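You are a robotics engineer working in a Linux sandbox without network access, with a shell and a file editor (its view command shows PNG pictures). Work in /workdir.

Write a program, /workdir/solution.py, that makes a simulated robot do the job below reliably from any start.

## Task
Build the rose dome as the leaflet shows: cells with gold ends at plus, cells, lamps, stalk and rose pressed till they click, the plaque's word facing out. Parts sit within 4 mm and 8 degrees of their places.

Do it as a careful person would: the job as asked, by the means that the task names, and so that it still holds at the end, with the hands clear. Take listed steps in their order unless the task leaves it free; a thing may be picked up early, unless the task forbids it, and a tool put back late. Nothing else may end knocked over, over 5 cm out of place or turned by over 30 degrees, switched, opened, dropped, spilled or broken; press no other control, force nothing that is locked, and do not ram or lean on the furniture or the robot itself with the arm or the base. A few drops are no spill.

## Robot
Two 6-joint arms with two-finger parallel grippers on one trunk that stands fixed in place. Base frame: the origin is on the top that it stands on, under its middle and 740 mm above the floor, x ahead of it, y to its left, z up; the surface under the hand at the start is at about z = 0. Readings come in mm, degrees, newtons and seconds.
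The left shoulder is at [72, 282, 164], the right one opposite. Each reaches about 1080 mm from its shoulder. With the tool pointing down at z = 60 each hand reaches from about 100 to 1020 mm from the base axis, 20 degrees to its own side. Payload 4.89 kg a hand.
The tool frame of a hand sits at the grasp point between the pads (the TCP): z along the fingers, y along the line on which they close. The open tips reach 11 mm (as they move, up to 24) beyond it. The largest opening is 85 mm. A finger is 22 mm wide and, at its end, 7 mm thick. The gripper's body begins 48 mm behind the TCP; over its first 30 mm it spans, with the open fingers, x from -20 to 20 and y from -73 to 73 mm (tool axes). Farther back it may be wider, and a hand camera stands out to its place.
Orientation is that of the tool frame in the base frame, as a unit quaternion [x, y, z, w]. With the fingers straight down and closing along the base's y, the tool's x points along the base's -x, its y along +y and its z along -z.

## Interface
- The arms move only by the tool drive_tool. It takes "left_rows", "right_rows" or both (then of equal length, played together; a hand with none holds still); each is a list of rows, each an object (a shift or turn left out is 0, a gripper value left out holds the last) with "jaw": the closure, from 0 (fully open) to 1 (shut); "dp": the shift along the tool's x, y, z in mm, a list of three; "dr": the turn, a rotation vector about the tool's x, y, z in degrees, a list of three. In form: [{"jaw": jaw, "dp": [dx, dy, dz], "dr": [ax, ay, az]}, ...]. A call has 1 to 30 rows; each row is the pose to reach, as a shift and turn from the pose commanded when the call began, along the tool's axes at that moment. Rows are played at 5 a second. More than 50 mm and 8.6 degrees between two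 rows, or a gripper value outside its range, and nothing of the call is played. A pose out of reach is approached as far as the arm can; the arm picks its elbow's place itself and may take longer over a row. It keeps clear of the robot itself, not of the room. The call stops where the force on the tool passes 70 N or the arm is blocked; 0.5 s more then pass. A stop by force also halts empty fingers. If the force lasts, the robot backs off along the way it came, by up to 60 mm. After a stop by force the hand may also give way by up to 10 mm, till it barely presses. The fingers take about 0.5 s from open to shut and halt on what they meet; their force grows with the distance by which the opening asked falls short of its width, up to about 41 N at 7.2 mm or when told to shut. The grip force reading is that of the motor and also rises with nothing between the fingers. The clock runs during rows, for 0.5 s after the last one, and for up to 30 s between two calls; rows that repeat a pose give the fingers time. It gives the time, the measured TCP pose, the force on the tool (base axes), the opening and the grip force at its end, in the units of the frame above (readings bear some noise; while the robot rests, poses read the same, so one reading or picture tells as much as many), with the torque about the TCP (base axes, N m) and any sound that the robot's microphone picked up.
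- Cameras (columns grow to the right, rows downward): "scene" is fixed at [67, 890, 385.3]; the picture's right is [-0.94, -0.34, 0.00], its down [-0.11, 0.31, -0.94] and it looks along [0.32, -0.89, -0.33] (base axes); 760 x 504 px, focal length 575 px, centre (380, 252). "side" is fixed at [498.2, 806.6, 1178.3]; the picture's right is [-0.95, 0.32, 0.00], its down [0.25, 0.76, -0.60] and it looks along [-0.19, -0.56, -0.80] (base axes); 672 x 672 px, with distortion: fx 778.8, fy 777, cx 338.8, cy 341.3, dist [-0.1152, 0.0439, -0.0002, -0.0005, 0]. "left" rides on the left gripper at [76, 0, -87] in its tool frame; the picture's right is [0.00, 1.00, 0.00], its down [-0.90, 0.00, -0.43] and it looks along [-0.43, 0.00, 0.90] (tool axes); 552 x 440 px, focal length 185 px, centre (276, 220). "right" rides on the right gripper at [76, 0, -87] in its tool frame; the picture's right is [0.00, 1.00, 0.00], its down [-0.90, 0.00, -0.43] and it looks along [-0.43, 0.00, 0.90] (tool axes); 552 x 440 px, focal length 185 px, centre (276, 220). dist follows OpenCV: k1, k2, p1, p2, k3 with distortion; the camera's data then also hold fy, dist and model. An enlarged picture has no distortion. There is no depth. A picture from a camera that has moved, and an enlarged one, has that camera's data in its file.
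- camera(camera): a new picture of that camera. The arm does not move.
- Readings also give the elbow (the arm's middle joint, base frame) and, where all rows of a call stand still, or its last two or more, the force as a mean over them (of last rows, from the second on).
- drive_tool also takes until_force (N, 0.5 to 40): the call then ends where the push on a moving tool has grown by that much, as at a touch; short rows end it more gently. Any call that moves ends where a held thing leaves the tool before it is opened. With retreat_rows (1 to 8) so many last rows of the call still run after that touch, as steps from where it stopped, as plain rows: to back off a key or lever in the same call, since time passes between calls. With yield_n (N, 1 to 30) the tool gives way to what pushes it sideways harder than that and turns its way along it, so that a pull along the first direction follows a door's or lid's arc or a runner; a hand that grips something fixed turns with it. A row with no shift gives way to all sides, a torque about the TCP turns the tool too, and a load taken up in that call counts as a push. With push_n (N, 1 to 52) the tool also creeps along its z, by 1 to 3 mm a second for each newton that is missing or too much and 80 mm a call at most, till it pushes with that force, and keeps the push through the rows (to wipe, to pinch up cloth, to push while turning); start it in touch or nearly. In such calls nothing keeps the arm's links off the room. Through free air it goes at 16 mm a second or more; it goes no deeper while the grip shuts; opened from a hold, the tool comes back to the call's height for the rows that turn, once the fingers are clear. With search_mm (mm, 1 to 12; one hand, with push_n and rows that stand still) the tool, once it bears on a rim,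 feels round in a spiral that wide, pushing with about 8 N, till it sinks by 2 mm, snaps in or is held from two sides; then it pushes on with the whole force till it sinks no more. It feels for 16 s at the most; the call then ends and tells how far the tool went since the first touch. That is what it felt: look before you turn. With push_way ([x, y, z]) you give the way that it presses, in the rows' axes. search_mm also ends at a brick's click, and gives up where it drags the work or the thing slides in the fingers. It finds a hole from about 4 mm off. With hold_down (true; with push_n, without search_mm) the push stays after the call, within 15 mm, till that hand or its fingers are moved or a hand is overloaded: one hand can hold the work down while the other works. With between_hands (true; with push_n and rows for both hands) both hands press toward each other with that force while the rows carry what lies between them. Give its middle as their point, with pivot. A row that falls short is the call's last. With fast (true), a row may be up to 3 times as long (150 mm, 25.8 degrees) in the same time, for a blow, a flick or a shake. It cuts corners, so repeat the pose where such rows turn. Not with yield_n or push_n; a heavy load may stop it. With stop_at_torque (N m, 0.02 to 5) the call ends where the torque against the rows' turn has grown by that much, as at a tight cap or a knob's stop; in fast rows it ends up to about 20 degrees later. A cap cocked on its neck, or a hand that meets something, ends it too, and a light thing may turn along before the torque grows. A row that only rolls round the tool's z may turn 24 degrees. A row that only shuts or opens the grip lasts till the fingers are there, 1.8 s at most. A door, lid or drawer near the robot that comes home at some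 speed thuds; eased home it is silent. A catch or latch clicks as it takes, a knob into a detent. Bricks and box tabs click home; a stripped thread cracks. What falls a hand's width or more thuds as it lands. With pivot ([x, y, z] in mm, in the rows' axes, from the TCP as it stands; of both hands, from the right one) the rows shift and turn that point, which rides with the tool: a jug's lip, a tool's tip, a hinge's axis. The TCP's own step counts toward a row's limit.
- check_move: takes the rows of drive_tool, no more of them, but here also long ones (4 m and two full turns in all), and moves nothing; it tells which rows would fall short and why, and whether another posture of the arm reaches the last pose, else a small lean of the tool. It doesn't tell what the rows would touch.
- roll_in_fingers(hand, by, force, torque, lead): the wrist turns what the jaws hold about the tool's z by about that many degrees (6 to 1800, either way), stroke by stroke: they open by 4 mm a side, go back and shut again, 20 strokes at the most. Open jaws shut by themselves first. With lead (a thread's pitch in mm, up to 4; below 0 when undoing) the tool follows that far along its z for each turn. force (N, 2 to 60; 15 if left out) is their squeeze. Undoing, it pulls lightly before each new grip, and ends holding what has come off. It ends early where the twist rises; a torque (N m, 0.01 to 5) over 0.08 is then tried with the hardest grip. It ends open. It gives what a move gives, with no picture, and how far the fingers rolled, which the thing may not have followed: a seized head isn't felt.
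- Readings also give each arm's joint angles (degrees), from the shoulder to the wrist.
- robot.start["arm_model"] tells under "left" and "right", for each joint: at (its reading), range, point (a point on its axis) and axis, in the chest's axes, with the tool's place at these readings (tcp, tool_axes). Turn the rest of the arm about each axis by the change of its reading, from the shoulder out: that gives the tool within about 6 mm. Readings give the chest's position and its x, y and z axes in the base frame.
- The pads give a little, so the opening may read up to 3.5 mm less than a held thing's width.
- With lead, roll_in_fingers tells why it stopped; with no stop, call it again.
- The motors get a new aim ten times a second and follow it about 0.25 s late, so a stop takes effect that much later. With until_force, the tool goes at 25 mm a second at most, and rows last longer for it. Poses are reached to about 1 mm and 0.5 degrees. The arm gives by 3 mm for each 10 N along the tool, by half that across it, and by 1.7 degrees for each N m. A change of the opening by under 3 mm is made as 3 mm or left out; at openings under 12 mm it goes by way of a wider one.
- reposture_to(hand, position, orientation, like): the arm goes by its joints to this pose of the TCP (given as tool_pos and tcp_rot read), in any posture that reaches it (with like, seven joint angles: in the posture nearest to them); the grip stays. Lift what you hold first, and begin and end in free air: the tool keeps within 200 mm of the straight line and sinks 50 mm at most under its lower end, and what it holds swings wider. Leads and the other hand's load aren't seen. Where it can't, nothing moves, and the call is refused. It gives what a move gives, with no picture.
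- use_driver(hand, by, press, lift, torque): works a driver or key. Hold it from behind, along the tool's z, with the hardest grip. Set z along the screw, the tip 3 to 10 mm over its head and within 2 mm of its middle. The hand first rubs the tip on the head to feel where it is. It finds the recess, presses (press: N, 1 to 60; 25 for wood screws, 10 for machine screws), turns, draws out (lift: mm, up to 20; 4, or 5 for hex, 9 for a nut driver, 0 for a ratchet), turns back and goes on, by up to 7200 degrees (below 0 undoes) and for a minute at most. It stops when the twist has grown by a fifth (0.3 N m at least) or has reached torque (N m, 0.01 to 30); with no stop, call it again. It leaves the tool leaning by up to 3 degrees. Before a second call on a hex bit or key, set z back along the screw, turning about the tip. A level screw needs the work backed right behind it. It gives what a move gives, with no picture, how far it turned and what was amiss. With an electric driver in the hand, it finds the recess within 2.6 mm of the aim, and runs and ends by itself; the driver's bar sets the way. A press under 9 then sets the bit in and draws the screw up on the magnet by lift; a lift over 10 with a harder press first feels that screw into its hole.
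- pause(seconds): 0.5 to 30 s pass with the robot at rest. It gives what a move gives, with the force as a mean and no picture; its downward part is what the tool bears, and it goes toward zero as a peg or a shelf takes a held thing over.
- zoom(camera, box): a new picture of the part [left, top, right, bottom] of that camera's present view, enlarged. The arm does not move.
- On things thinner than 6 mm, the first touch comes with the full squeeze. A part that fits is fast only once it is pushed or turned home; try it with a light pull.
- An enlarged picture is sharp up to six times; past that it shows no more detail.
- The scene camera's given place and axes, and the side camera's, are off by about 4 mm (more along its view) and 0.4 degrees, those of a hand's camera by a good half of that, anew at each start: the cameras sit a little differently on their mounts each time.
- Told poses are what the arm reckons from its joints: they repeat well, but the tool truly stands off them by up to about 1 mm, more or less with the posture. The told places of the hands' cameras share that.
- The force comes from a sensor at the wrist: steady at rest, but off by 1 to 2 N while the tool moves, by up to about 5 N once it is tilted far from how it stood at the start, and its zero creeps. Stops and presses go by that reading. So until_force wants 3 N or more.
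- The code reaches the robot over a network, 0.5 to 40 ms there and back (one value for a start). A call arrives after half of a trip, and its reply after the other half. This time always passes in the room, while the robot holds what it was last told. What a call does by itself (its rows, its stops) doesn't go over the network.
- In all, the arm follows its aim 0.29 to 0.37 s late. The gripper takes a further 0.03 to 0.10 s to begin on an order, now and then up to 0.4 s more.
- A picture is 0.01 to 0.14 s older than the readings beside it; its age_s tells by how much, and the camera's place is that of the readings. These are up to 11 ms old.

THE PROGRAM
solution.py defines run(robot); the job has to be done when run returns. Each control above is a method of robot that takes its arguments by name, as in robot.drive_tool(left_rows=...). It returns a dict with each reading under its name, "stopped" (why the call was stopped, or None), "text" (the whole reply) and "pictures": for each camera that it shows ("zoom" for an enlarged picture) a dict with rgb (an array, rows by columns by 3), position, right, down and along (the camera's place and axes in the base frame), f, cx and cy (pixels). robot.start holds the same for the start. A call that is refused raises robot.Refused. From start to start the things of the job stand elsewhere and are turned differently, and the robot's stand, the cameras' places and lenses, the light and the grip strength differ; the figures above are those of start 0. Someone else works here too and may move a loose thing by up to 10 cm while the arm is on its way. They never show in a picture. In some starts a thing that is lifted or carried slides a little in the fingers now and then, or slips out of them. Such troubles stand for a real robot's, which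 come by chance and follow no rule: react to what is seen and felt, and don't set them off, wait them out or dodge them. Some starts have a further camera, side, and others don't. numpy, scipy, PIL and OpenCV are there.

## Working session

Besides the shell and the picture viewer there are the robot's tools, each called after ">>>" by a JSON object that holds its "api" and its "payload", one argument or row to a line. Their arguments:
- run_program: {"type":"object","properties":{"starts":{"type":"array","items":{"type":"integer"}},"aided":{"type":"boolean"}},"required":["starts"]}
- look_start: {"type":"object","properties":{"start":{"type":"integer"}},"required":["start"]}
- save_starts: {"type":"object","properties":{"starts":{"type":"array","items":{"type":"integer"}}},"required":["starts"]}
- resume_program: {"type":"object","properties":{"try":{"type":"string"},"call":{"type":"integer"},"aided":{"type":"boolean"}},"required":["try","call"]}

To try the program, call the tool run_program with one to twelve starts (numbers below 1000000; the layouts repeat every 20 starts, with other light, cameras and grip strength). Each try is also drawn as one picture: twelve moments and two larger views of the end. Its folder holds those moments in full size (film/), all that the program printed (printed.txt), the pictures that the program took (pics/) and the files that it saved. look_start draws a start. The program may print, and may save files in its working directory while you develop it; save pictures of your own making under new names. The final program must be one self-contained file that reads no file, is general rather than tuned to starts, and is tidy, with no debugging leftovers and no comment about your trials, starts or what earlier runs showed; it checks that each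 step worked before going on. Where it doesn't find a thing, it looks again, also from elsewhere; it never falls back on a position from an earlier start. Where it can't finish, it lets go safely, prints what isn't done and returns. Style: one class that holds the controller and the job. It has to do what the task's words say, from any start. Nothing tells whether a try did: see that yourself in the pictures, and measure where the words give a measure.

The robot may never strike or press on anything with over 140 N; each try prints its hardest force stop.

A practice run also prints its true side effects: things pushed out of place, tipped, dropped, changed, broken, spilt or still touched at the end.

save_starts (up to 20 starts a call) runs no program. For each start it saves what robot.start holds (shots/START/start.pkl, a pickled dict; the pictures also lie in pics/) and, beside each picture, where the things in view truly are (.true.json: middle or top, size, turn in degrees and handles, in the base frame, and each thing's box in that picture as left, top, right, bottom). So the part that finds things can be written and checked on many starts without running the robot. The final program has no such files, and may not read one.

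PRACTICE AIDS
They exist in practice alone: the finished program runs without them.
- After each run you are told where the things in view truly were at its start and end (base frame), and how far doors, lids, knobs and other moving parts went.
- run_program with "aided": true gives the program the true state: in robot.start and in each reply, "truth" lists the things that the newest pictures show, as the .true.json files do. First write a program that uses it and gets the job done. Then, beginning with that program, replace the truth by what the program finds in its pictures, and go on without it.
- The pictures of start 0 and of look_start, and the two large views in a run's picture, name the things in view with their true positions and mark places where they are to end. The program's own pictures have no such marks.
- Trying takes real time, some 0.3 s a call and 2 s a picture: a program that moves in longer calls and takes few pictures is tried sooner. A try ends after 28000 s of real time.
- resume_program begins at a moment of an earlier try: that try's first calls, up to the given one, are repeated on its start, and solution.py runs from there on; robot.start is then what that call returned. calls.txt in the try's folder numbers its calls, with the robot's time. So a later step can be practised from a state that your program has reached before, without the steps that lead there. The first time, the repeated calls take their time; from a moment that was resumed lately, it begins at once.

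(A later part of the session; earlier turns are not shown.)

```bash
cd /workdir; cat src/b_vision.py src/b_parts.py
```

```text
# ---------------------------------------------------------------- pictures

def ramp(value, low, high):
    return np.clip((value - low) / (high - low), 0, 1)


# Each colour field rises by about 1 on entering that colour. u = log(R/G), v = log(G/B), b = log(brightness).
FIELDS = {
    "blue": lambda u, v, b: ramp(-u - v, -0.2, 0.55),
    "green": lambda u, v, b: ramp(0.3 * v - u, -0.08, 0.25),
    "brass": lambda u, v, b: ramp(v - np.maximum(0, u - 0.42), 0.25, 0.6) * ramp(u, -0.14, -0.06),
    "red": lambda u, v, b: np.maximum(ramp(u - v, 0.35, 1.0), ramp(b - 0.4 * u, 3.3, 2.7)),
    "walnut": lambda u, v, b: 2.0 * np.clip(u - v, -0.1, 0.3) - 0.7 * b,
    "redwood": lambda u, v, b: ramp(u - v, 0.06, 0.2),
    "white": lambda u, v, b: b - 2.0 * np.clip(u + v, 0.0, 0.5),
    "dark": lambda u, v, b: -1.3 * b,
    "light": lambda u, v, b: 1.3 * b,
}
TABLE_TINT = np.array([1.185, 1.0, 0.78])


def camera_pose(picture):
    return frame(picture["position"], picture["along"], picture["right"])


def white_balance(rgb):
    """Gains that give the wood, which fills most of an overview, its usual tint."""
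    pixels = rgb[::5, ::5].reshape(-1, 3) + 1.0
    pixels = pixels[(pixels.max(1) < 245) & (pixels.sum(1) > np.percentile(pixels.sum(1), 25))]
    return TABLE_TINT / np.median(pixels / pixels[:, 1:2], axis=0)


def stitched(tiles):
    """One picture from equally enlarged parts of one camera's view."""
    cx, cy = (max(tile[key] for tile in tiles) for key in ("cx", "cy"))
    height, width = tiles[0]["rgb"].shape[:2]
    size = (width + int(max(cx - tile["cx"] for tile in tiles)), height + int(max(cy - tile["cy"] for tile in tiles)))
    rgb = np.zeros((size[1], size[0], 3), np.uint8)
    for tile in tiles:
        offset = np.float32([[1, 0, cx - tile["cx"]], [0, 1, cy - tile["cy"]]])
        rgb = cv2.warpAffine(tile["rgb"], offset, size, rgb, cv2.INTER_LINEAR, cv2.BORDER_TRANSPARENT)
    return dict(tiles[0], rgb=rgb, cx=cx, cy=cy)


def make_view(picture, gains, camera, covered=()):
    """A picture as colour coordinates, with its camera's pose and the solids of the hand that hide parts of it."""
    red, green, blue = np.log(cv2.GaussianBlur(picture["rgb"].astype(np.float32), (0, 0), 1.0) * np.float32(gains) + 10).T
    view = SimpleNamespace(colour=((red - green).T, (green - blue).T, ((red + green + blue) / 3).T), fields={},
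                           camera=camera, f=picture["f"], centre=np.array([picture["cx"], picture["cy"]]) - 0.5,
                           free=np.ones(red.T.shape, np.uint8))
    for solid in covered:
        cv2.fillConvexPoly(view.free, cv2.convexHull(project(view, solid).astype(np.int32)), 0)
    return view


def field(view, colour):
    if colour not in view.fields:
        view.fields[colour] = np.ascontiguousarray(FIELDS[colour](*view.colour), np.float32)
    return view.fields[colour]


def project(view, points):
    seen = place(inverse(view.camera), points)
    return view.centre + view.f * seen[..., :2] / np.maximum(seen[..., 2:], 1.0)


def sight(view, pixels):
    flat = (np.asarray(pixels, float) - view.centre) / view.f
    return np.concatenate([flat, np.ones_like(flat[..., :1])], -1) @ view.camera[:3, :3].T


def on_level(view, pixels, height):
    way = sight(view, pixels)
    return place(view.camera) + way * (height - view.camera[2, 3]) / np.minimum(way[..., 2:], -1e-3)


def sample(image, pixels):
    pixels = np.asarray(pixels, np.float32)
    grid = pixels.reshape(-1, pixels.shape[-2], 2)
    return cv2.remap(image, grid, None, cv2.INTER_LINEAR, borderMode=cv2.BORDER_REPLICATE).reshape(pixels.shape[:-1])


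def in_sight(view, pixels):
    inside = ((pixels > 2) & (pixels < np.array(view.free.shape[::-1]) - 3)).all(-1)
    return inside & (sample(view.free, pixels) > 0)


# ---------------------------------------------------------------- fitting models to pictures

def contour(kind, pose, view):
    """Points of the model's visible outlines: (shape, point, pixel, outward normal) for each shape."""
    eye = place(inverse(pose), place(view.camera))
    hulls = []
    for shape in kind.shapes:
        pixels = project(view, place(pose, shape.points))
        order = cv2.convexHull(pixels.astype(np.float32), returnPoints=False)[:, 0]
        corners = pixels[order]
        sides = np.roll(corners, -1, 0) - corners
        hulls.append((shape.points[order], corners, sides, unit(sides[:, ::-1] * (1, -1))))
    for shape, (points, corners, sides, normals) in zip(kind.shapes, hulls):
        if shape.colour is None or (shape.flat and eye[2] < points[0, 2]):
            continue
        run = np.concatenate([[0], np.cumsum(length(sides))])
        at = (np.arange(shape.count) + 0.5) * run[-1] / shape.count
        side = np.minimum(np.searchsorted(run, at, "right") - 1, len(sides) - 1)
        share = ((at - run[side]) / np.maximum(length(sides[side]), 1e-6))[:, None]
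        local = points[side] * (1 - share) + np.roll(points, -1, 0)[side] * share
        pixels = project(view, place(pose, local))
        shown = in_sight(view, pixels)
        for other, (_, rim, _, outward) in zip(kind.shapes, hulls):
            if other is not shape and not other.flat:
                inside = (pixels @ outward.T - (rim * outward).sum(1)).max(1) < 1.5
                nearer = (eye[2] - local[:, 2]) * (other.points[:, 2].mean() - local[:, 2]) > 0
                shown &= ~(inside & (nearer | (other.colour == shape.colour and not shape.flat)))
        if shown.any():
            yield shape, place(pose, local[shown]), pixels[shown], normals[side][shown]


def edges(kind, pose, view, span):
    """Looks for the model's edges within the span. Rows: point, normal of the edge's plane, gap, weight, found."""
    rows = [np.zeros((0, 9))]
    for shape, points, pixels, normals in contour(kind, pose, view):
        size = place(inverse(view.camera), points)[:, 2] / view.f
        half = int(np.clip(span / size.mean(), 4, 18)) + 3
        step = max(1.0, span / size.mean() / 18)
        offsets = np.arange(-half, half + 1) * step
        profile = shape.sign * sample(field(view, shape.colour), pixels[:, None] + offsets[:, None] * normals[:, None])
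        fall = (profile[:, :-4] + profile[:, 1:-3] - profile[:, 3:-1] - profile[:, 4:]) / 2
        best = 1 + np.argmax(fall[:, 1:-1] * np.exp(-0.5 * (offsets[3:-3] / offsets[-3]) ** 2), axis=1)
        before, peak, after = (fall[np.arange(len(best)), best + k] for k in (-1, 0, 1))
        fine = np.clip((after - before) / np.maximum(2 * (2 * peak - before - after), 1e-6), -1, 1)
        found = pixels + (offsets[2:-2][best] + fine * step)[:, None] * normals
        plane = unit(np.cross(sight(view, found + normals[:, ::-1] * (-1, 1)), sight(view, found)))
        gap = -((points - place(view.camera)) * plane).sum(1)
        strength = ramp(peak, 0.06, 0.3) * (peak >= np.maximum(before, after))
        noise = np.hypot(shape.slack, size)
        rows.append(np.column_stack([points, plane, gap, 1 / noise, strength]))
    return np.vstack(rows)


def fit(kind, seed, views, spread, spans=(8, 5, 3, 2, 1.2), mount=None):
    """Fits the model's pose to the views. spread: how far each of the six coordinates may stray from the seed.

    With mount (the like for the camera), the cameras' common error is fitted too and the views are corrected.
    Returns the pose, the share of the outline that the pictures bear out, and the cameras' correction.
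    """
    pose, correction, rows = seed, np.eye(4), np.zeros((0, 9))
    stiffness = 1 / np.square(np.concatenate([spread, mount or ()]))
    moved = np.zeros(len(stiffness))
    for span in spans:
        middle = place(pose, kind.spot)
        matches = [edges(kind, pose, view, span) for view in views]
        rows = np.vstack(matches)
        if len(rows) < 12:
            return pose, 0.0, correction
        point, plane, gap, weight, strength = rows[:, :3], rows[:, 3:6], rows[:, 6], rows[:, 7], rows[:, 8]
        slopes = np.hstack([plane, np.radians(np.cross(point - middle, plane))])
        if mount:
            slopes = np.hstack([slopes, np.vstack([
                -np.hstack([m[:, 3:6] @ v.camera[:3, :3],
                            np.radians(np.cross(m[:, :3] - place(v.camera), m[:, 3:6])) @ v.camera[:3, :3]])
                for m, v in zip(matches, views)])])
        change = np.zeros(len(moved))
        for scale in span * np.array([0.8, 0.5, 0.3, 0.2, 0.15]):
            miss = (gap - slopes @ change) / np.hypot(scale, 1 / weight)
            trust = 0.2 * strength * weight ** 2 / (1 + miss ** 2) ** 2
            change = np.linalg.solve(slopes.T * trust @ slopes + np.diag(stiffness), slopes.T * trust @ gap - stiffness * moved)
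        moved += change
        pose = shift(middle + change[:3]) @ turn(change[3:6]) @ shift(-middle) @ pose
        if mount:
            nudge = shift(change[6:9]) @ turn(change[9:])
            correction = correction @ nudge
            for view in views:
                view.camera = view.camera @ nudge
        rows[:, 6] -= slopes @ change
    return pose, float(np.mean(rows[:, 8] * np.exp(-0.125 * (rows[:, 6] * rows[:, 7]) ** 2))), correction


def blobs(kind, view):
    """Outlines of the patches that stand out in the part's colour."""
    size = view.camera[2, 3] / view.f
    box = lambda mm: np.ones((int(mm / size) | 1,) * 2, np.uint8)
    mask = cv2.morphologyEx(field(view, kind.colour), cv2.MORPH_TOPHAT, box(kind.breadth)) > kind.contrast
    mask = cv2.morphologyEx(mask.astype(np.uint8) & view.free, cv2.MORPH_CLOSE, box(3))
    return [outline for outline in cv2.findContours(mask, cv2.RETR_EXTERNAL, cv2.CHAIN_APPROX_NONE)[0] if len(outline) > 12]


def overlap(kind, pose, view, outline):
    """How well the pieces that give the part its colour cover the outlined patch."""
    model, seen = np.zeros((2,) + view.free.shape, np.uint8)
    for index in kind.marked:
        hull = cv2.convexHull(np.round(project(view, place(pose, kind.shapes[index].points))).astype(np.int32))
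        cv2.fillConvexPoly(model, hull, 1)
    cv2.drawContours(seen, [outline], 0, 1, -1)
    return np.count_nonzero(model & seen) / max(np.count_nonzero((model | seen) & view.free), 1)


def seeds(kind, view, outline):
    """The poses at rest in which the part could make the outlined patch."""
    moments = cv2.moments(outline)
    if moments["m00"] < 8:
        return
    pixel = np.array([moments["m10"], moments["m01"]]) / moments["m00"]
    for attitude, height, yaws in kind.rests:
        spot = on_level(view, pixel, height + BOARD / 2)
        way = sight(view, pixel)
        area = moments["m00"] * (length(spot - place(view.camera)) / view.f) ** 2 / length(way) ** 3
        if kind.area[0] < area < kind.area[1]:
            flat = on_level(view, outline[:, 0], spot[2])[:, :2]
            long = bearing(np.linalg.eigh(np.cov(flat.T))[1][:, 1])
            for yaw in yaws:
                yield shift(spot) @ turn(Z, long + yaw) @ attitude @ shift(-np.array(kind.spot))


def detect(kind, views, allowed):
    """The things of this kind that the views show, the surest first."""
    found = []
    for outline in blobs(kind, views[0]):
        spread = kind.spread if len(views) > 1 else np.minimum(kind.spread, (20, 20, 3, 6, 6, 40))
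        rate = lambda result: (result[1] * overlap(kind, result[0], views[0], outline) ** 0.5, result[0])
        rough = [rate(fit(kind, seed, views, spread, (12, 8, 4)))
                 for seed in seeds(kind, views[0], outline) if allowed(place(seed, kind.spot))]
        rough.sort(key=lambda entry: -entry[0])
        fine = [rate(fit(kind, pose, views, spread, (4, 3, 2, 1.2))) for _, pose in rough[:3]]
        found += [max(fine, key=lambda entry: entry[0])] if fine else []
    return [SimpleNamespace(kind=kind, pose=pose, score=score) for score, pose in sorted(found, key=lambda entry: -entry[0])]


def locate(panel, views, xs, ys):
    """Searches the table for a large rectangular panel that faces the robot."""
    around = np.linspace(-1, 1, 12)
    ring = np.vstack([cuboid(around, (-1, 1), (0,)), cuboid((-1, 1), around, (0,))])
    grid = cuboid(xs, ys, (0,))[:, None]
    best = (-np.inf, None)
    for yaw in range(-30, 31, 3):
        rims = [grid + place(turn(Z, yaw) @ panel.face, ring * (np.append(panel.half, 0) + rim)) for rim in (-5, 5)]
        score = np.zeros(len(grid))
        for view in views:
            inner, outer = (project(view, rim) for rim in rims)
            step = sample(field(view, panel.colour), inner) - sample(field(view, panel.colour), outer)
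            score += (np.clip(step, -0.4, 0.4) * (in_sight(view, inner) & in_sight(view, outer))).sum(1)
        if score.max() > best[0]:
            best = (score.max(), shift(grid[score.argmax(), 0]) @ turn(Z, yaw))
    return best[1]


def brightness(view, pose, points):
    return sample(field(view, "light"), project(view, place(pose, points))[None])[0]


# ---------------------------------------------------------------- the kit

def solid(colour, points, count=40, slack=0.25):
    """A convex piece of a part. slack: how far its true outline may stray from the model's."""
    return SimpleNamespace(colour=colour, points=points, count=count, slack=slack, sign=1, flat=0)


def patch(colour, points, count=20, sign=1, slack=0.25):
    """A level patch that is seen from above; with sign=-1 it is a gap in that colour."""
    return SimpleNamespace(colour=colour, points=points, count=count, slack=slack, sign=sign, flat=1)


def leaf(way):
    along = np.array([6.5, 11, 17, 24, 32, 40, 49.3])
    half = np.array([2.2, 7.6, 11.5, 13.5, 12.6, 8.8, 0])
    rise = np.array([2.9, 4.8, 7.3, 9.5, 9.8, 10, 8.4])
    return np.vstack([np.column_stack([way * along, side * half, rise]) for side in (1, -1)])


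def post(radius, low, high, at=(0, 0), bore=None):
    return (*at, 0, 0, radius, low, high, radius - bore if bore else np.inf)


def slab(half, low, high, at=(0, 0)):
    return (*at, *half, 0, low, high, np.inf)


def pinch(low, lean=0, across=0.0, skew=0):
    """Tool pose in a part's frame, with the finger tips' lowest corner at the height low.

    The tool leans in the plane of its pads and is skewed out of it; the part's axis passes the tips
    by across off their middle.
    """
    tool = turn(X, skew) @ tool_down((0, 0, 0), 0, lean) @ shift(-across, 0, -TIP)
    return raised(tool, low - place(tool, [(-PAD, 0, TIP), (PAD, 0, TIP)])[:, 2].min())


def pinch_standing(low, leans, price=0.0):
    return [(price, pinch(low, lean, 7 * np.tan(np.radians(lean)))) for lean in leans]


def pinch_lying(low, radius, prices):
    """Slanted grips of a lying rod that stay off what it lies on and let the rod be set upright."""
    return [(price, pinch(low, lean, (radius - 1.2) / np.cos(np.radians(lean)) - PAD)) for lean, price in prices.items()]


def pinch_across(height, depth, price=0.0):
    """Grips square to the axis, with the finger tips that far past it."""
    return [(price, drawn_back(tool_down((0, 0, height), 0, 90), TIP - depth) @ turn(Z, roll)) for roll in (0, 180)]


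def kind_of(name, shapes, hull, **traits):
    """A kind of thing, in a frame whose z is its axis and points up once it is fitted.

    colour, contrast, breadth, area, marked, spot: the patch that it makes in a picture, the shapes that make it and
    their middle. rests: how it may lie (attitude, height of the spot, yaws to the patch's long axis).
    hull: posts and slabs that hold it. spins: the turns about its axis that leave it as it is.
    grips: (price, tool pose). width: between the pads. squeeze, release: the openings that hold it and free it.
    entry: how far over its seat it meets the rim of what takes it. hover: from how high it must come straight down.
    """
    usual = dict(contrast=0.5, marked=(0,), spread=(20, 20, 8, 20, 20, 40), spins=range(0, 360, 15), spot=(0, 0, 0),
                 laid=UPRIGHT, squeeze=0, clicks=False, hover=30)
    kind = SimpleNamespace(name=name, shapes=shapes, hull=np.array(hull, float), **{**usual, **traits})
    kind.round = len(kind.spins) > 2
    kind.skin = np.vstack([shape.points[::3] if len(shape.points) > 20 else shape.points for shape in shapes])
    kind.size = np.ptp(kind.skin, axis=0).max()
    return kind


def board_of(name, blocks, others):
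    shapes = [patch("light", cuboid((x - 15, x + 15), (y - 15, y + 15), (20,)), 24) for x, y in blocks]
    hull = [slab((150, 120), 0, BOARD), *[slab((15, 15), 0, 20, at) for at in blocks], *others]
    return kind_of(name, [solid("dark", cuboid((-150, 150), (-120, 120), (0, BOARD)), 120, 0.5), *shapes], hull,
                   colour="dark", face=shift(0, 0, BOARD), half=(150, 120))


BOARD = 8
SOCKETS = (-36, 0, 36)
BAYS = (28, -28)
UPRIGHT, LYING = np.eye(4), turn(Y, 90)
EITHER_WAY, ANY_WAY = (0, 180), range(0, 360, 45)
ON_TABLE = (20, 20, 0.01, 0.01, 0.01, 20)

LEAFLET = SimpleNamespace(colour="white", face=turn(Y, -54) @ shift(163, 0, 0), half=(163, 210), height=265, depth=200)
BOARDS = {
    "left": board_of("parts board", [(-45, 45), (-45, -45)],
                     [slab((13, 3), 0, 16, (-110, y)) for y in (-61, -29, 29, 61)]),
    "right": board_of("trimmings board", [(-25, 75)],
                      [post(2.5, 0, 21, (-25, -35)), post(2.5, 0, 21, (-105, 70)), slab((7, 18), 0, 18, (-105, -40))])}

BASE = kind_of("base", [
    solid("walnut", lathe((69.6, 0), (69.6, 27), (66.8, 30)), 90),
    solid("walnut", cuboid((-31.7, 31.7), (-96.6, -60), (0, 16)), 50),
    patch("dark", cuboid((-25.8, 25.8), (-87.35, -84.6), (16,)), 24),
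    *[patch("dark", lathe((2.75 if x == 0 else 2.2, 30), at=(x, 0)), 14) for x in SOCKETS],
    *[patch("light", cuboid((26 * x, 29 * x), (21.5 * y, 34.5 * y), (20.1,)), 10) for x in (1, -1) for y in (1, -1)]],
    [post(70, 0, 6), post(70, 0, 24, bore=49), post(70, 0, 30, bore=61), slab((32, 14), 0, 16, (0, -83)),
     *[post(8, 0, 30, (x, 0)) for x in SOCKETS]],
    colour="redwood", breadth=190, area=(9000, 24000), marked=(0, 1), spot=(0, -8, 18), spins=(0,),
    rests=[(UPRIGHT, 14, range(0, 360, 15))], spread=ON_TABLE)
CELL = kind_of("cell", [
    solid("blue", lathe((6.95, -25), (6.95, 10.75)), 60),
    solid("brass", lathe((6.95, 10.75), (6.95, 23.6)), 30)],
    [post(7, -25, 25)],
    colour="blue", breadth=40, area=(120, 750), spot=(0, 0, -7), rests=[(LYING, 7, EITHER_WAY)],
    laid=LYING, grips=pinch_across(0, 4.5), width=14, release=15, entry=13.5, clicks=True)
DECK = kind_of("deck", [
    solid("green", lathe((52.55, 0.8), (52.55, 3.9)), 90),
    solid("green", lathe((15, 3.9), (15, 18))),
    patch("green", lathe((8.45, 18.2)), 20, sign=-1),
    *[patch("green", lathe((8.7, 3.9), at=(x, 0)), 24, sign=-1) for x in (-35.9, 35.9)]],
    [post(53, 0, 4), post(15, 4, 18)],
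    colour="green", breadth=150, area=(4500, 11000), spot=(0, 0, 4), spins=EITHER_WAY,
    rests=[(UPRIGHT, 6, range(0, 180, 15))],
    grips=[(abs(yaw) / 90, turn(Z, yaw) @ pinch(7)) for yaw in range(-90, 90, 15)], width=30, release=40, entry=6)
LAMP = kind_of("lamp", [
    solid("white", lathe((7, 9.9), (7, 24)), 44),
    solid("white", lathe((0.9, 0.2), (1.7, 1.7), (1.7, 9.9)), 16, 0.4),
    solid("brass", lathe((5, 24), (4.7, 27), (1.8, 29)), 24)],
    [post(2, 0, 10), post(7, 10, 24), post(5, 24, 29)],
    colour="white", contrast=0.4, breadth=26, area=(70, 400), spot=(0, 0, 16.5), rests=[(LYING, 7, ANY_WAY)],
    spread=(20, 20, 8, 5, 5, 40),
    grips=pinch_lying(9.2, 7, {30: 0, 38: 0.4, 24: 0.5, 46: 1.2}) + pinch_standing(12, (0,)) + pinch_across(17, 4),
    laid=LYING, width=14, release=22, entry=10, clicks=True)
STALK = kind_of("stalk", [
    solid("green", lathe((6.4, 10.8), (6.4, 35)), 44),
    solid("green", lathe((2.4, 35), (2.4, 72.7), (1, 75.7)), 50)],
    [post(6.5, 10, 35), post(2.5, 0, 76)],
    colour="green", breadth=40, area=(80, 800), marked=(0, 1), spot=(0, 0, 34),
    rests=[(UPRIGHT, 40, (0,)), (LYING, 6, EITHER_WAY)],
    grips=pinch_standing(24, (0, 15, -15)) + pinch_lying(23, 6.4, {30: 1, 38: 1.4}) + pinch_across(24, 4),
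    laid=LYING, width=13, release=26, entry=10, clicks=True, hover=35)
COLLAR = kind_of("collar", [
    solid("green", lathe((6.6, 0), (6.6, 16.2)), 40),
    *[solid("green", leaf(way), 36, 0.5) for way in (1, -1)],
    patch("dark", lathe((2.7, 16.2)), 20)],
    [post(6.5, 0, 16), *[post(r, 4, 11, (x, 0)) for x, r in ((-38, 11), (-22, 13.5), (22, 13.5), (38, 11))]],
    colour="green", breadth=60, area=(450, 2300), marked=(0, 1, 2), spot=(0, 0, 8), spins=EITHER_WAY,
    rests=[(UPRIGHT, 8, (0,)), (turn(X, 55), 8, EITHER_WAY), (turn(Y, 15), 8, EITHER_WAY)],
    grips=[(0, pinch(5.5)), (1, pinch(8)), *[(2, pinch(11, skew=skew)) for skew in (20, -20)]],
    width=13, release=26, entry=42, hover=55)
ROSE = kind_of("rose", [
    solid("red", lathe((10, 12), (15.7, 19), (20.7, 28), (23.4, 38), (23.7, 45), (20.9, 51)), 60, 1.2),
    solid("green", lathe((8.3, 0), (8.3, 11)), 50)],
    [post(8.5, 0, 12), post(25, 12, 53)],
    colour="red", breadth=90, area=(1000, 2600), spot=(0, 0, 35), spread=(20, 20, 8, 2, 2, 40),
    rests=[(UPRIGHT, 35, (0,)), (turn(Y, 65), 24, ANY_WAY)],
    grips=pinch_standing(27, (0,)) + pinch_standing(23, (15, -15, 30, -30, 45), 0.3),
    width=50, squeeze=44, release=62, entry=11, clicks=True)
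PLAQUE = kind_of("plaque", [
    solid("brass", cuboid((-24.85, 24.85), (-1.05, 1.05), (0.3, 27.9)), 90),
    solid(None, cuboid((-19, 19), (-7, 7), (0, 10)))],
    [slab((25, 1), 0, 28)],
    colour="brass", contrast=0.4, breadth=60, area=(50, 1600), spot=(0, 0, 19), spins=(0,),
    rests=[(UPRIGHT, 23, (0,)), (turn(X, 90), 1, (0,))],
    grips=[(0, turn(Z, yaw) @ pinch(13.5, lean)) for yaw in EITHER_WAY for lean in (20, -20, 28, -28, 36, -36, 44, -44)],
    width=2, release=6, entry=10)
DOME = kind_of("dome", [
    solid("brass", lathe((10.7, 142.7), (10.7, 156.9), (5, 160)), 40, 0.4),
    solid("brass", lathe((59.3, 1.7), (59.3, 9.3)), 100)],
    [post(60, 0, 125), post(45, 125, 143), post(11, 143, 160)],
    colour="brass", contrast=0.4, breadth=60, area=(150, 800), spot=(0, 0, 151), rests=[(UPRIGHT, 153, (0,))],
    grips=pinch_standing(143, (0,)), width=21.5, release=40, entry=6, hover=130)
PARTS = (DOME, DECK, ROSE, COLLAR, CELL, STALK, LAMP, PLAQUE)

SURVEY_SPOTS = ((340, 270, 450), (400, 120, 420), (400, 400, 420))
CAMERA_PLAY = (1.6, 1.6, 3.2, 0.25, 0.25, 0.25)
IN_FINGERS = (2, 0.3, 2, 1, 5, 1)
APPROACH, LIFT = 45, 40
STIFFNESS, HARDEST_PRESS = 2.7, 48
WORD_CONTRAST = 0.15
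ATTEMPTS = 8
SEARCH = [np.zeros(3)] * 2 + [1.5 * heading(angle) for angle in range(30, 360, 60)]


def spot_of(thing):
    return place(thing.pose, thing.kind.spot)


def distance_to(thing, points):
    """How far the points are from the thing's hull; below zero inside it."""
    local, hull = place(inverse(thing.pose), points)[:, None], thing.kind.hull
    aside = abs(local[..., :2] - hull[:, :2]) - hull[:, 2:4]
    out = length(np.maximum(aside, 0)) + np.minimum(aside.max(-1), 0) - hull[:, 4]
    out = np.maximum(out, -out - hull[:, 7])
    over = np.maximum(hull[:, 5] - local[..., 2], local[..., 2] - hull[:, 6])
    return np.where((out > 0) & (over > 0), np.hypot(out, over), np.maximum(out, over)).min(1)


def centred(grip, planned):
    """The grip as the closing pads leave it: as planned across them, as it was along them."""
    move = place(grip) - place(planned)
    return shift(move * (1, 0, 1)) @ planned
```

```bash
cd /workdir; cat src/c_motion.py src/d_look.py
```

```text
class RoseDomeBuilder:
    """The controller of the two arms and the job that they do. A step that fails raises RuntimeError."""

    def __init__(self, robot):
        self.robot = robot
        self.reply = robot.start
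        self.arm = {hand: self.arm_geometry(hand) for hand in HANDS}
        self.aim = {hand: self.measured(hand) for hand in HANDS}
        self.lens = {hand: robot.start["pictures"][hand] for hand in HANDS}
        self.mount = {hand: inverse(self.aim[hand]) @ camera_pose(self.lens[hand]) for hand in HANDS}
        self.mount_error = {hand: np.eye(4) for hand in HANDS}
        self.gains = {}
        self.clicks = 0
        self.leaflet = None
        self.boards = {}
        self.base = None
        self.loose = []
        self.fitted = []
        self.held = {hand: None for hand in HANDS}
        self.wanted = {kind.name: 2 if kind in (CELL, LAMP) else 1 for kind in PARTS}
        self.sought = None
        self.mistaken = []
        self.awkward = []
        self.failed_grasps = []

    # ------------------------------------------------------------ arms and obstacles

    def arm_geometry(self, hand):
        model = self.robot.start["arm_model"][hand]
        point, axis = np.array(model["point"]), np.array(model["axis"])
        across = axis[1]
        return SimpleNamespace(
            foot=point[0] + self.robot.start["chest position"],
            offset=(point[5] - point[0]) @ across,
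            upper=length(np.cross(point[3] - point[1], across)),
            fore=length(np.cross(point[4] - point[3], across)),
            wrist=abs((point[6] - point[5]) @ axis[5]),
            tool=abs((np.array(model["tcp"]) - point[5]) @ axis[6]),
            roll_limit=model["range"][6][1] - 4)

    def wrist_axes(self, hand, point, along):
        """Wrist centre, the axis that shoulder and elbow turn about, and the axis of the fifth joint."""
        arm = self.arm[hand]
        centre = point - arm.tool * along
        out = (centre - arm.foot)[:2]
        swing = np.degrees(np.arcsin(np.clip(arm.offset / length(out), -1, 1)))
        across = heading(bearing(out) - swing + 90)
        return centre, across, unit(np.cross(along, across))

    def roll_of(self, hand, pose):
        fifth = self.wrist_axes(hand, pose[:3, 3], pose[:3, 2])[2]
        return np.degrees(np.arctan2(-fifth @ pose[:3, 1], -fifth @ pose[:3, 0]))

    def rolled(self, hand, point, along, roll):
        return frame(point, along, -self.wrist_axes(hand, point, along)[2]) @ turn(Z, -roll)

    def arm_spheres(self, hand, pose, opening):
        """Spheres that cover the arm behind the fingers, or None where the arm can't take the pose."""
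        arm = self.arm[hand]
        centre, across, fifth = self.wrist_axes(hand, pose[:3, 3], pose[:3, 2])
        knuckle = centre - arm.wrist * fifth
        wrist = knuckle - arm.offset * across
        span = wrist - arm.foot
        far = length(span)
        if (not 150 < far < arm.upper + arm.fore - 8 or span @ np.cross(across, Z) < 60
                or abs(across @ pose[:3, 2]) > 0.93 or abs(self.roll_of(hand, pose)) > arm.roll_limit):
            return None
        ahead = (arm.upper ** 2 - arm.fore ** 2 + far ** 2) / (2 * far)
        elbow = arm.foot + unit(span) * ahead + unit(np.cross(span, across)) * np.sqrt(arm.upper ** 2 - ahead ** 2)
        links = np.vstack([np.linspace(a, b, n) for a, b, n in (
            (elbow, wrist, 8), (wrist, knuckle, 3), (knuckle, centre, 3), (centre, place(pose, -150 * Z), 3))])
        return np.vstack([np.column_stack([links, np.full(len(links), 58.0)]), moved_spheres(pose, gripper_spheres(opening))])

    def things(self):
        """The kind and pose of all that is known to stand on the table."""
        known = [*self.boards.values(), *self.loose] + ([self.base] if self.base else [])
        return known + [SimpleNamespace(kind=part.kind, pose=self.base.pose @ part.seat) for part in self.fitted]

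    def gaps(self, point, ignore=None):
        """How far the points are from the table, the leaflet, the wall behind it and the known things."""
        gap = point[:, 2]
        if self.leaflet is not None:
            up_slope, along, out = place(inverse(self.leaflet @ LEAFLET.face), point).T
            sheet = np.maximum.reduce([out, abs(along) - LEAFLET.half[1], point[:, 2] - LEAFLET.height])
            gap = np.minimum.reduce([gap, sheet, LEAFLET.depth - place(inverse(self.leaflet), point)[:, 0]])
        for thing in self.things():
            if thing is not ignore:
                gap = np.minimum(gap, distance_to(thing, point))
        return gap

    def clearance(self, spheres, ignore=None):
        return (self.gaps(spheres[:, :3], ignore) - spheres[:, 3]).min()

    def arm_clear(self, hand, pose, opening, margin=3.0, ignore=None):
        spheres = self.arm_spheres(hand, pose, opening)
        return spheres is not None and self.clearance(spheres, ignore) > margin

    def free(self, hand, pose, opening, margin=10.0):
        """Whether the arm, the fingers and what they hold are all in free air."""
        spheres = finger_spheres(opening)
        if self.held[hand]:
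            skin = place(self.held[hand].grip, self.held[hand].kind.skin)
            spheres = np.vstack([spheres, np.column_stack([skin, np.full(len(skin), 2.0)])])
        return self.arm_clear(hand, pose, opening, margin) and self.clearance(moved_spheres(pose, spheres)) > margin

    # ------------------------------------------------------------ motion

    def measured(self, hand):
        pose = shift(self.reply[hand + "_tool_pos"])
        pose[:3, :3] = Rotation.from_quat(self.reply[hand + "_tcp_rot"]).as_matrix()
        return pose

    def width(self, hand):
        return self.reply[hand + "_width"]

    def rows(self, hand, poses):
        """The poses as rows whose turns run on smoothly, also past half a turn."""
        rows, last = [], np.zeros(3)
        for pose in poses:
            move, spin = twist(inverse(self.aim[hand]) @ pose)
            last = min((spin, spin - 360 * unit(spin)), key=lambda way: length(way - last))
            rows.append({"dp": move.tolist(), "dr": last.tolist()})
        return rows

    def drive(self, hand, poses, opening=None, until_force=None):
        """Plays the poses; tells whether a touch ended the move."""
        options = {"until_force": until_force} if until_force else {}
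        jaw = {} if opening is None else {"jaw": float(np.clip(1 - opening / WIDEST, 0, 1))}
        for first in range(0, len(poses), 25):
            start, chunk = self.aim[hand], poses[first:first + 25]
            self.reply = self.robot.drive_tool(**{hand + "_rows": [{**row, **jaw} for row in self.rows(hand, chunk)]}, **options)
            self.clicks += "snap" in str(self.reply.get("heard", ""))
            stop = self.reply["stopped"] or ("out of reach" if "out of reach" in self.reply["text"] else None)
            if stop and "lies on the row" in stop:
                way = unit(place(chunk[-1]) - place(start))
                self.aim[hand] = shift(way * ((place(self.measured(hand)) - place(start)) @ way)) @ start
                return True
            if stop:
                self.aim[hand] = self.measured(hand)
                raise RuntimeError("the %s hand was stopped: %s" % (hand, stop))
            self.aim[hand] = chunk[-1]
        return False

    def move(self, hand, goal, step=20.0, **options):
        return self.drive(hand, between(self.aim[hand], goal, step) + [goal], **options)

    def set_opening(self, hand, opening):
        self.drive(hand, [self.aim[hand]] * 4, opening=opening)

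    def crossing(self, hand, start, goal):
        """Poses that swing round the arm's foot and keep the last joint inside its range."""
        foot = self.arm[hand].foot * (1, 1, 0)
        ends = np.array([[length((place(pose) - foot)[:2]), bearing(place(pose) - foot), pose[2, 3],
                          self.roll_of(hand, pose), *pose[:3, 2]] for pose in (start, goal)])

        def pose_at(share):
            radius, swing, height, roll, *along = ends[0] + share * (ends[1] - ends[0])
            return self.rolled(hand, foot + radius * heading(swing) + height * Z, unit(along), roll)

        knots = [pose_at(share) for share in np.linspace(0, 1, 9)]
        legs = [twist(inverse(a) @ b) for a, b in zip(knots, knots[1:])]
        count = int(np.ceil(8 * max(max(length(move) / 30, length(spin) / 7) for move, spin in legs) + 1e-6))
        return [pose_at(k / count) for k in range(1, count + 1)]

    def routes(self, hand, goal, opening):
        """Ways through free air, the lowest first: up, across and down."""
        start = self.aim[hand]
        lowest = min(start[2, 3], goal[2, 3])
        for height in np.arange(lowest, max(start[2, 3], goal[2, 3], 400) + 30, 30):
            up, over = (raised(end, max(0, height - end[2, 3])) for end in (start, goal))
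            across = self.crossing(hand, up, over)
            if all(self.free(hand, pose, opening) for pose in across[:-1]):
                yield (between(start, up, 30) if height > start[2, 3] else []) + across + between(over, goal, 30)

    def route(self, hand, goal, opening, then=()):
        """A way to the goal from which the further poses are in reach too, or None."""
        for route in itertools.islice(self.routes(hand, goal, opening), 0, 7, 3):
            text = self.robot.check_move(**{hand + "_rows": self.rows(hand, thinned(route, 16) + list(then))})["text"]
            if "every row is in reach" in text:
                return route
        return None

    def travel(self, hand, goal, opening=None):
        """Goes to the goal through free air; tells whether there was a way."""
        if length(np.concatenate(twist(inverse(self.aim[hand]) @ goal))) < 0.1 and opening is None:
            return True
        route = self.route(hand, goal, max(self.width(hand), opening or 0))
        if route is not None:
            self.drive(hand, route + [goal] * 2, opening=opening)
        return route is not None

    def park(self, hand):
        return self.travel(hand, tool_down((340, 340 * SIDE[hand], 600)))

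    # ------------------------------------------------------------ looking

    def zoom(self, hand, middle, half):
        """An enlarged picture round a line of sight; both are given as tangents."""
        lens = self.lens[hand]
        size = np.array(lens["rgb"].shape[1::-1])
        half = size * np.clip(half * lens["f"] / size[1], 1 / 12, 1 / 2)
        middle = np.clip(np.multiply(middle, lens["f"]) + (lens["cx"], lens["cy"]), half, size - half)
        corner = np.round(middle - half)
        box = np.concatenate([corner, np.minimum(corner + np.round(2 * half), size)])
        return self.robot.zoom(camera=hand, box=box.astype(int).tolist())["pictures"]["zoom"]

    def view_of(self, hand, picture, hiding=()):
        """The picture as a view, with the fingers and the hiding things masked out."""
        tool = camera_pose(picture) @ inverse(self.mount[hand])
        covered = [place(tool, piece) for piece in finger_solids(self.width(hand))]
        covered += [place(thing.pose, shape.points) for thing in hiding if thing.kind is not DOME
                    for shape in thing.kind.shapes if shape.colour]
        view = make_view(picture, self.gains[hand], camera_pose(picture) @ self.mount_error[hand], covered)
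        view.tool = tool
        return view

    def look(self, hand, point, size, hiding=()):
        seen = place(inverse(self.measured(hand) @ self.mount[hand]), point)
        return self.view_of(hand, self.zoom(hand, seen[:2] / seen[2], size / 2 / seen[2]), hiding)

    def assembly(self, hand):
        """What hides parts of the base: the parts on it and the one in the hand."""
        parts = [SimpleNamespace(kind=part.kind, pose=self.base.pose @ part.seat) for part in self.fitted]
        held = self.held[hand]
        return parts + ([SimpleNamespace(kind=held.kind, pose=self.measured(hand) @ held.grip)] if held else [])

    def stand_off(self, hand, point, distance, elevation, azimuths):
        """Takes the camera to the first of the places that it can reach; returns that azimuth."""
        for azimuth in azimuths:
            pose = tool_down((0, 0, 0), azimuth, max(0, 72 - elevation))
            way = np.cos(np.radians(elevation)) * heading(azimuth) - np.sin(np.radians(elevation)) * Z
            pose = shift(point - distance * way - place(pose @ self.mount[hand])) @ pose
            opening = None if self.held[hand] else WIDEST
            if self.free(hand, pose, opening or self.width(hand)) and self.travel(hand, pose, opening):
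                return azimuth
        return None

    def look_around(self, hand, point, size, elevations, apart=70, first=0, hiding=()):
        """Views of the point, one for each elevation; those of one elevation lie at least that far apart."""
        views, taken = [], []
        usual = bearing(point - self.arm[hand].foot) + first
        for elevation in elevations:
            azimuths = [usual + turned for turned in sorted(range(-150, 181, 30), key=abs)
                        if all(level != elevation or abs(wrap(usual + turned - other)) >= apart for level, other in taken)]
            azimuth = self.stand_off(hand, point, max(180, 1.15 * size), elevation, azimuths)
            if azimuth is not None:
                taken.append((elevation, azimuth))
                views.append(self.look(hand, point, size, hiding))
        return views

    def overview(self, hand, spot=SURVEY_SPOTS[0]):
        """A sharp view of the hand's half of the table."""
        if not self.travel(hand, tool_down(np.multiply(spot, (1, SIDE[hand], 1))), None if self.held[hand] else WIDEST):
            raise RuntimeError("the %s hand finds no way up to look" % hand)
        picture = stitched([self.zoom(hand, (across, up), 0.34) for across in (-0.42, 0.42) for up in (-0.85, -0.18)])
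        self.gains[hand] = white_balance(picture["rgb"])
        return self.view_of(hand, picture, self.assembly(hand))

    def on_table(self, point):
        depth, along, _ = place(inverse(self.leaflet), point)
        return depth < (0 if abs(along) < LEAFLET.half[1] + 15 else LEAFLET.depth - 20)

    def update_things(self, hand, view):
        """Replaces what is known of the loose parts on the hand's half of the table by what the view shows."""
        board = self.boards[hand]
        board.pose = fit(board.kind, board.pose, [view], ON_TABLE)[0]
        self.find_base(view)
        own = lambda point: SIDE[hand] * point[1] > -40
        pool = [thing for thing in self.loose if not own(spot_of(thing))]
        self.loose = []
        for kind in PARTS:
            count = self.wanted[kind.name] - sum(held is not None and held.kind is kind for held in self.held.values())
            found = detect(kind, [view], lambda point: own(point) and self.on_table(point)) if count else []
            for thing in found:
                spot = spot_of(thing)
                doubts = sum(name == kind.name and length(point - spot) < 20 for name, point in self.mistaken)
                doubts += any(distance_to(other, spot[None])[0] < -1 for other in self.loose)
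                doubts += self.base is not None and length((spot - place(self.base.pose))[:2]) < 70
                thing.score *= 0.6 ** doubts
            known = sorted(found + [thing for thing in pool if thing.kind is kind], key=lambda thing: -thing.score)
            self.loose += [thing for thing in known if thing.score > (0.2 if kind is self.sought else 0.45)][:count]

    def find_base(self, view):
        """Follows the base where the view shows it away from its known place."""
        if self.base:
            pose, support, _ = fit(BASE, self.base.pose, [view], ON_TABLE)
            if support > 0.45 and length(place(pose) - place(self.base.pose)) < 5:
                return
        found = detect(BASE, [view], self.on_table)
        if found and found[0].score > 0.35:
            self.base = found[0]
            self.base.pose[2, 3] = 0

    def survey(self, hand, spot=SURVEY_SPOTS[0]):
        self.park(OTHER[hand])
        self.update_things(hand, self.overview(hand, spot))

    def take_stock(self):
        """The first look at the table: leaflet, boards, base and parts."""
        views = {hand: self.overview(hand) for hand in HANDS}
        self.leaflet = locate(LEAFLET, views.values(), np.arange(400, 700, 6), np.arange(-250, 250, 6))
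        for hand, view in views.items():
            pose = locate(BOARDS[hand], [view], np.arange(200, 500, 6), SIDE[hand] * np.arange(100, 500, 6))
            self.boards[hand] = SimpleNamespace(kind=BOARDS[hand], pose=pose)
            self.update_things(hand, view)
        for spot, hand in itertools.product(SURVEY_SPOTS[1:], HANDS):
            if self.base is None:
                self.survey(hand, spot)
        if self.base is None:
            raise RuntimeError("the base is not to be seen")

    def calibrate(self, hand):
        """Learns how the hand's camera truly sits from views of the base; returns those views."""
        for spot in SURVEY_SPOTS:
            self.park(OTHER[hand])
            views = self.look_around(hand, place(self.base.pose, BASE.spot), 232, (90, 90, 60, 60), apart=140, first=90)
            pose, support, error = fit(BASE, self.base.pose, views, ON_TABLE, (8, 5, 3, 2, 1.5, 1.2, 1.2), CAMERA_PLAY)
            if len(views) > 1 and support > 0.72:
                self.base.pose, self.mount_error[hand] = pose, self.mount_error[hand] @ error
                return views
            self.survey(hand, spot)
        raise RuntimeError("the %s camera gets no clear view of the base" % hand)

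    def plus_end(self, view, bay):
        """Tells by the marks' cross bars to which side of the base's x the bay's plus lies."""
        bars = [brightness(view, self.base.pose, cuboid((12.8 * side,), bay + np.array([-3.6, -2.8, 2.8, 3.6]), (6.5,))).mean()
                for side in (1, -1)]
        return 1 if bars[0] > bars[1] else -1

    def examine(self, hand, thing):
        """Measures the thing's pose from close by; tells whether it is there."""
        kind, spot = thing.kind, spot_of(thing)
        middle = place(thing.pose, (kind.skin.min(0) + kind.skin.max(0)) / 2)
        views = self.look_around(hand, middle, 1.3 * kind.size + 25, (90, 50, 50))
        if len(views) < 2:
            return False
        poses = [thing.pose] + [other.pose for other in detect(kind, views, lambda point: length(point - spot) < 25)]
        pose, support, _ = max((fit(kind, pose, views, kind.spread) for pose in poses), key=lambda result: result[1])
        if support < 0.5:
            self.mistaken.append((kind.name, spot))
            return False
        thing.pose = frame(place(pose), pose[:3, 2], -Z if abs(pose[2, 2]) < 0.9 else X) if kind.round else pose
        return True

    def face_word_out(self, hand, plaque):
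        """Turns the plaque's frame so that its word faces -y."""
        letters = cuboid(np.linspace(-19, 19, 60), (0,), np.linspace(11, 17, 5))
        marks = {}
        for spin in sorted(EITHER_WAY, key=lambda spin: -(plaque.pose @ turn(Z, spin))[0, 1]):
            pose = plaque.pose @ turn(Z, spin)
            azimuths = [bearing(pose[:3, 1]) + aside for aside in (0, 20, -20, 40, -40, 55, -55)]
            if any(self.stand_off(hand, spot_of(plaque), 180, elevation, azimuths) is not None for elevation in (45, 58, 68)):
                view = self.look(hand, spot_of(plaque), 80)
                pose = fit(PLAQUE, pose, [view], (1, 1, 1, 1, 1, 1))[0]
                marks[spin] = brightness(view, pose, letters - Y).std()
                if marks[spin] > WORD_CONTRAST:
                    break
        if not marks:
            raise RuntimeError("neither face of the plaque can be seen")
        spin = max(EITHER_WAY, key=lambda spin: marks.get(spin, WORD_CONTRAST))
        plaque.pose = plaque.pose @ turn(Z, spin)
```

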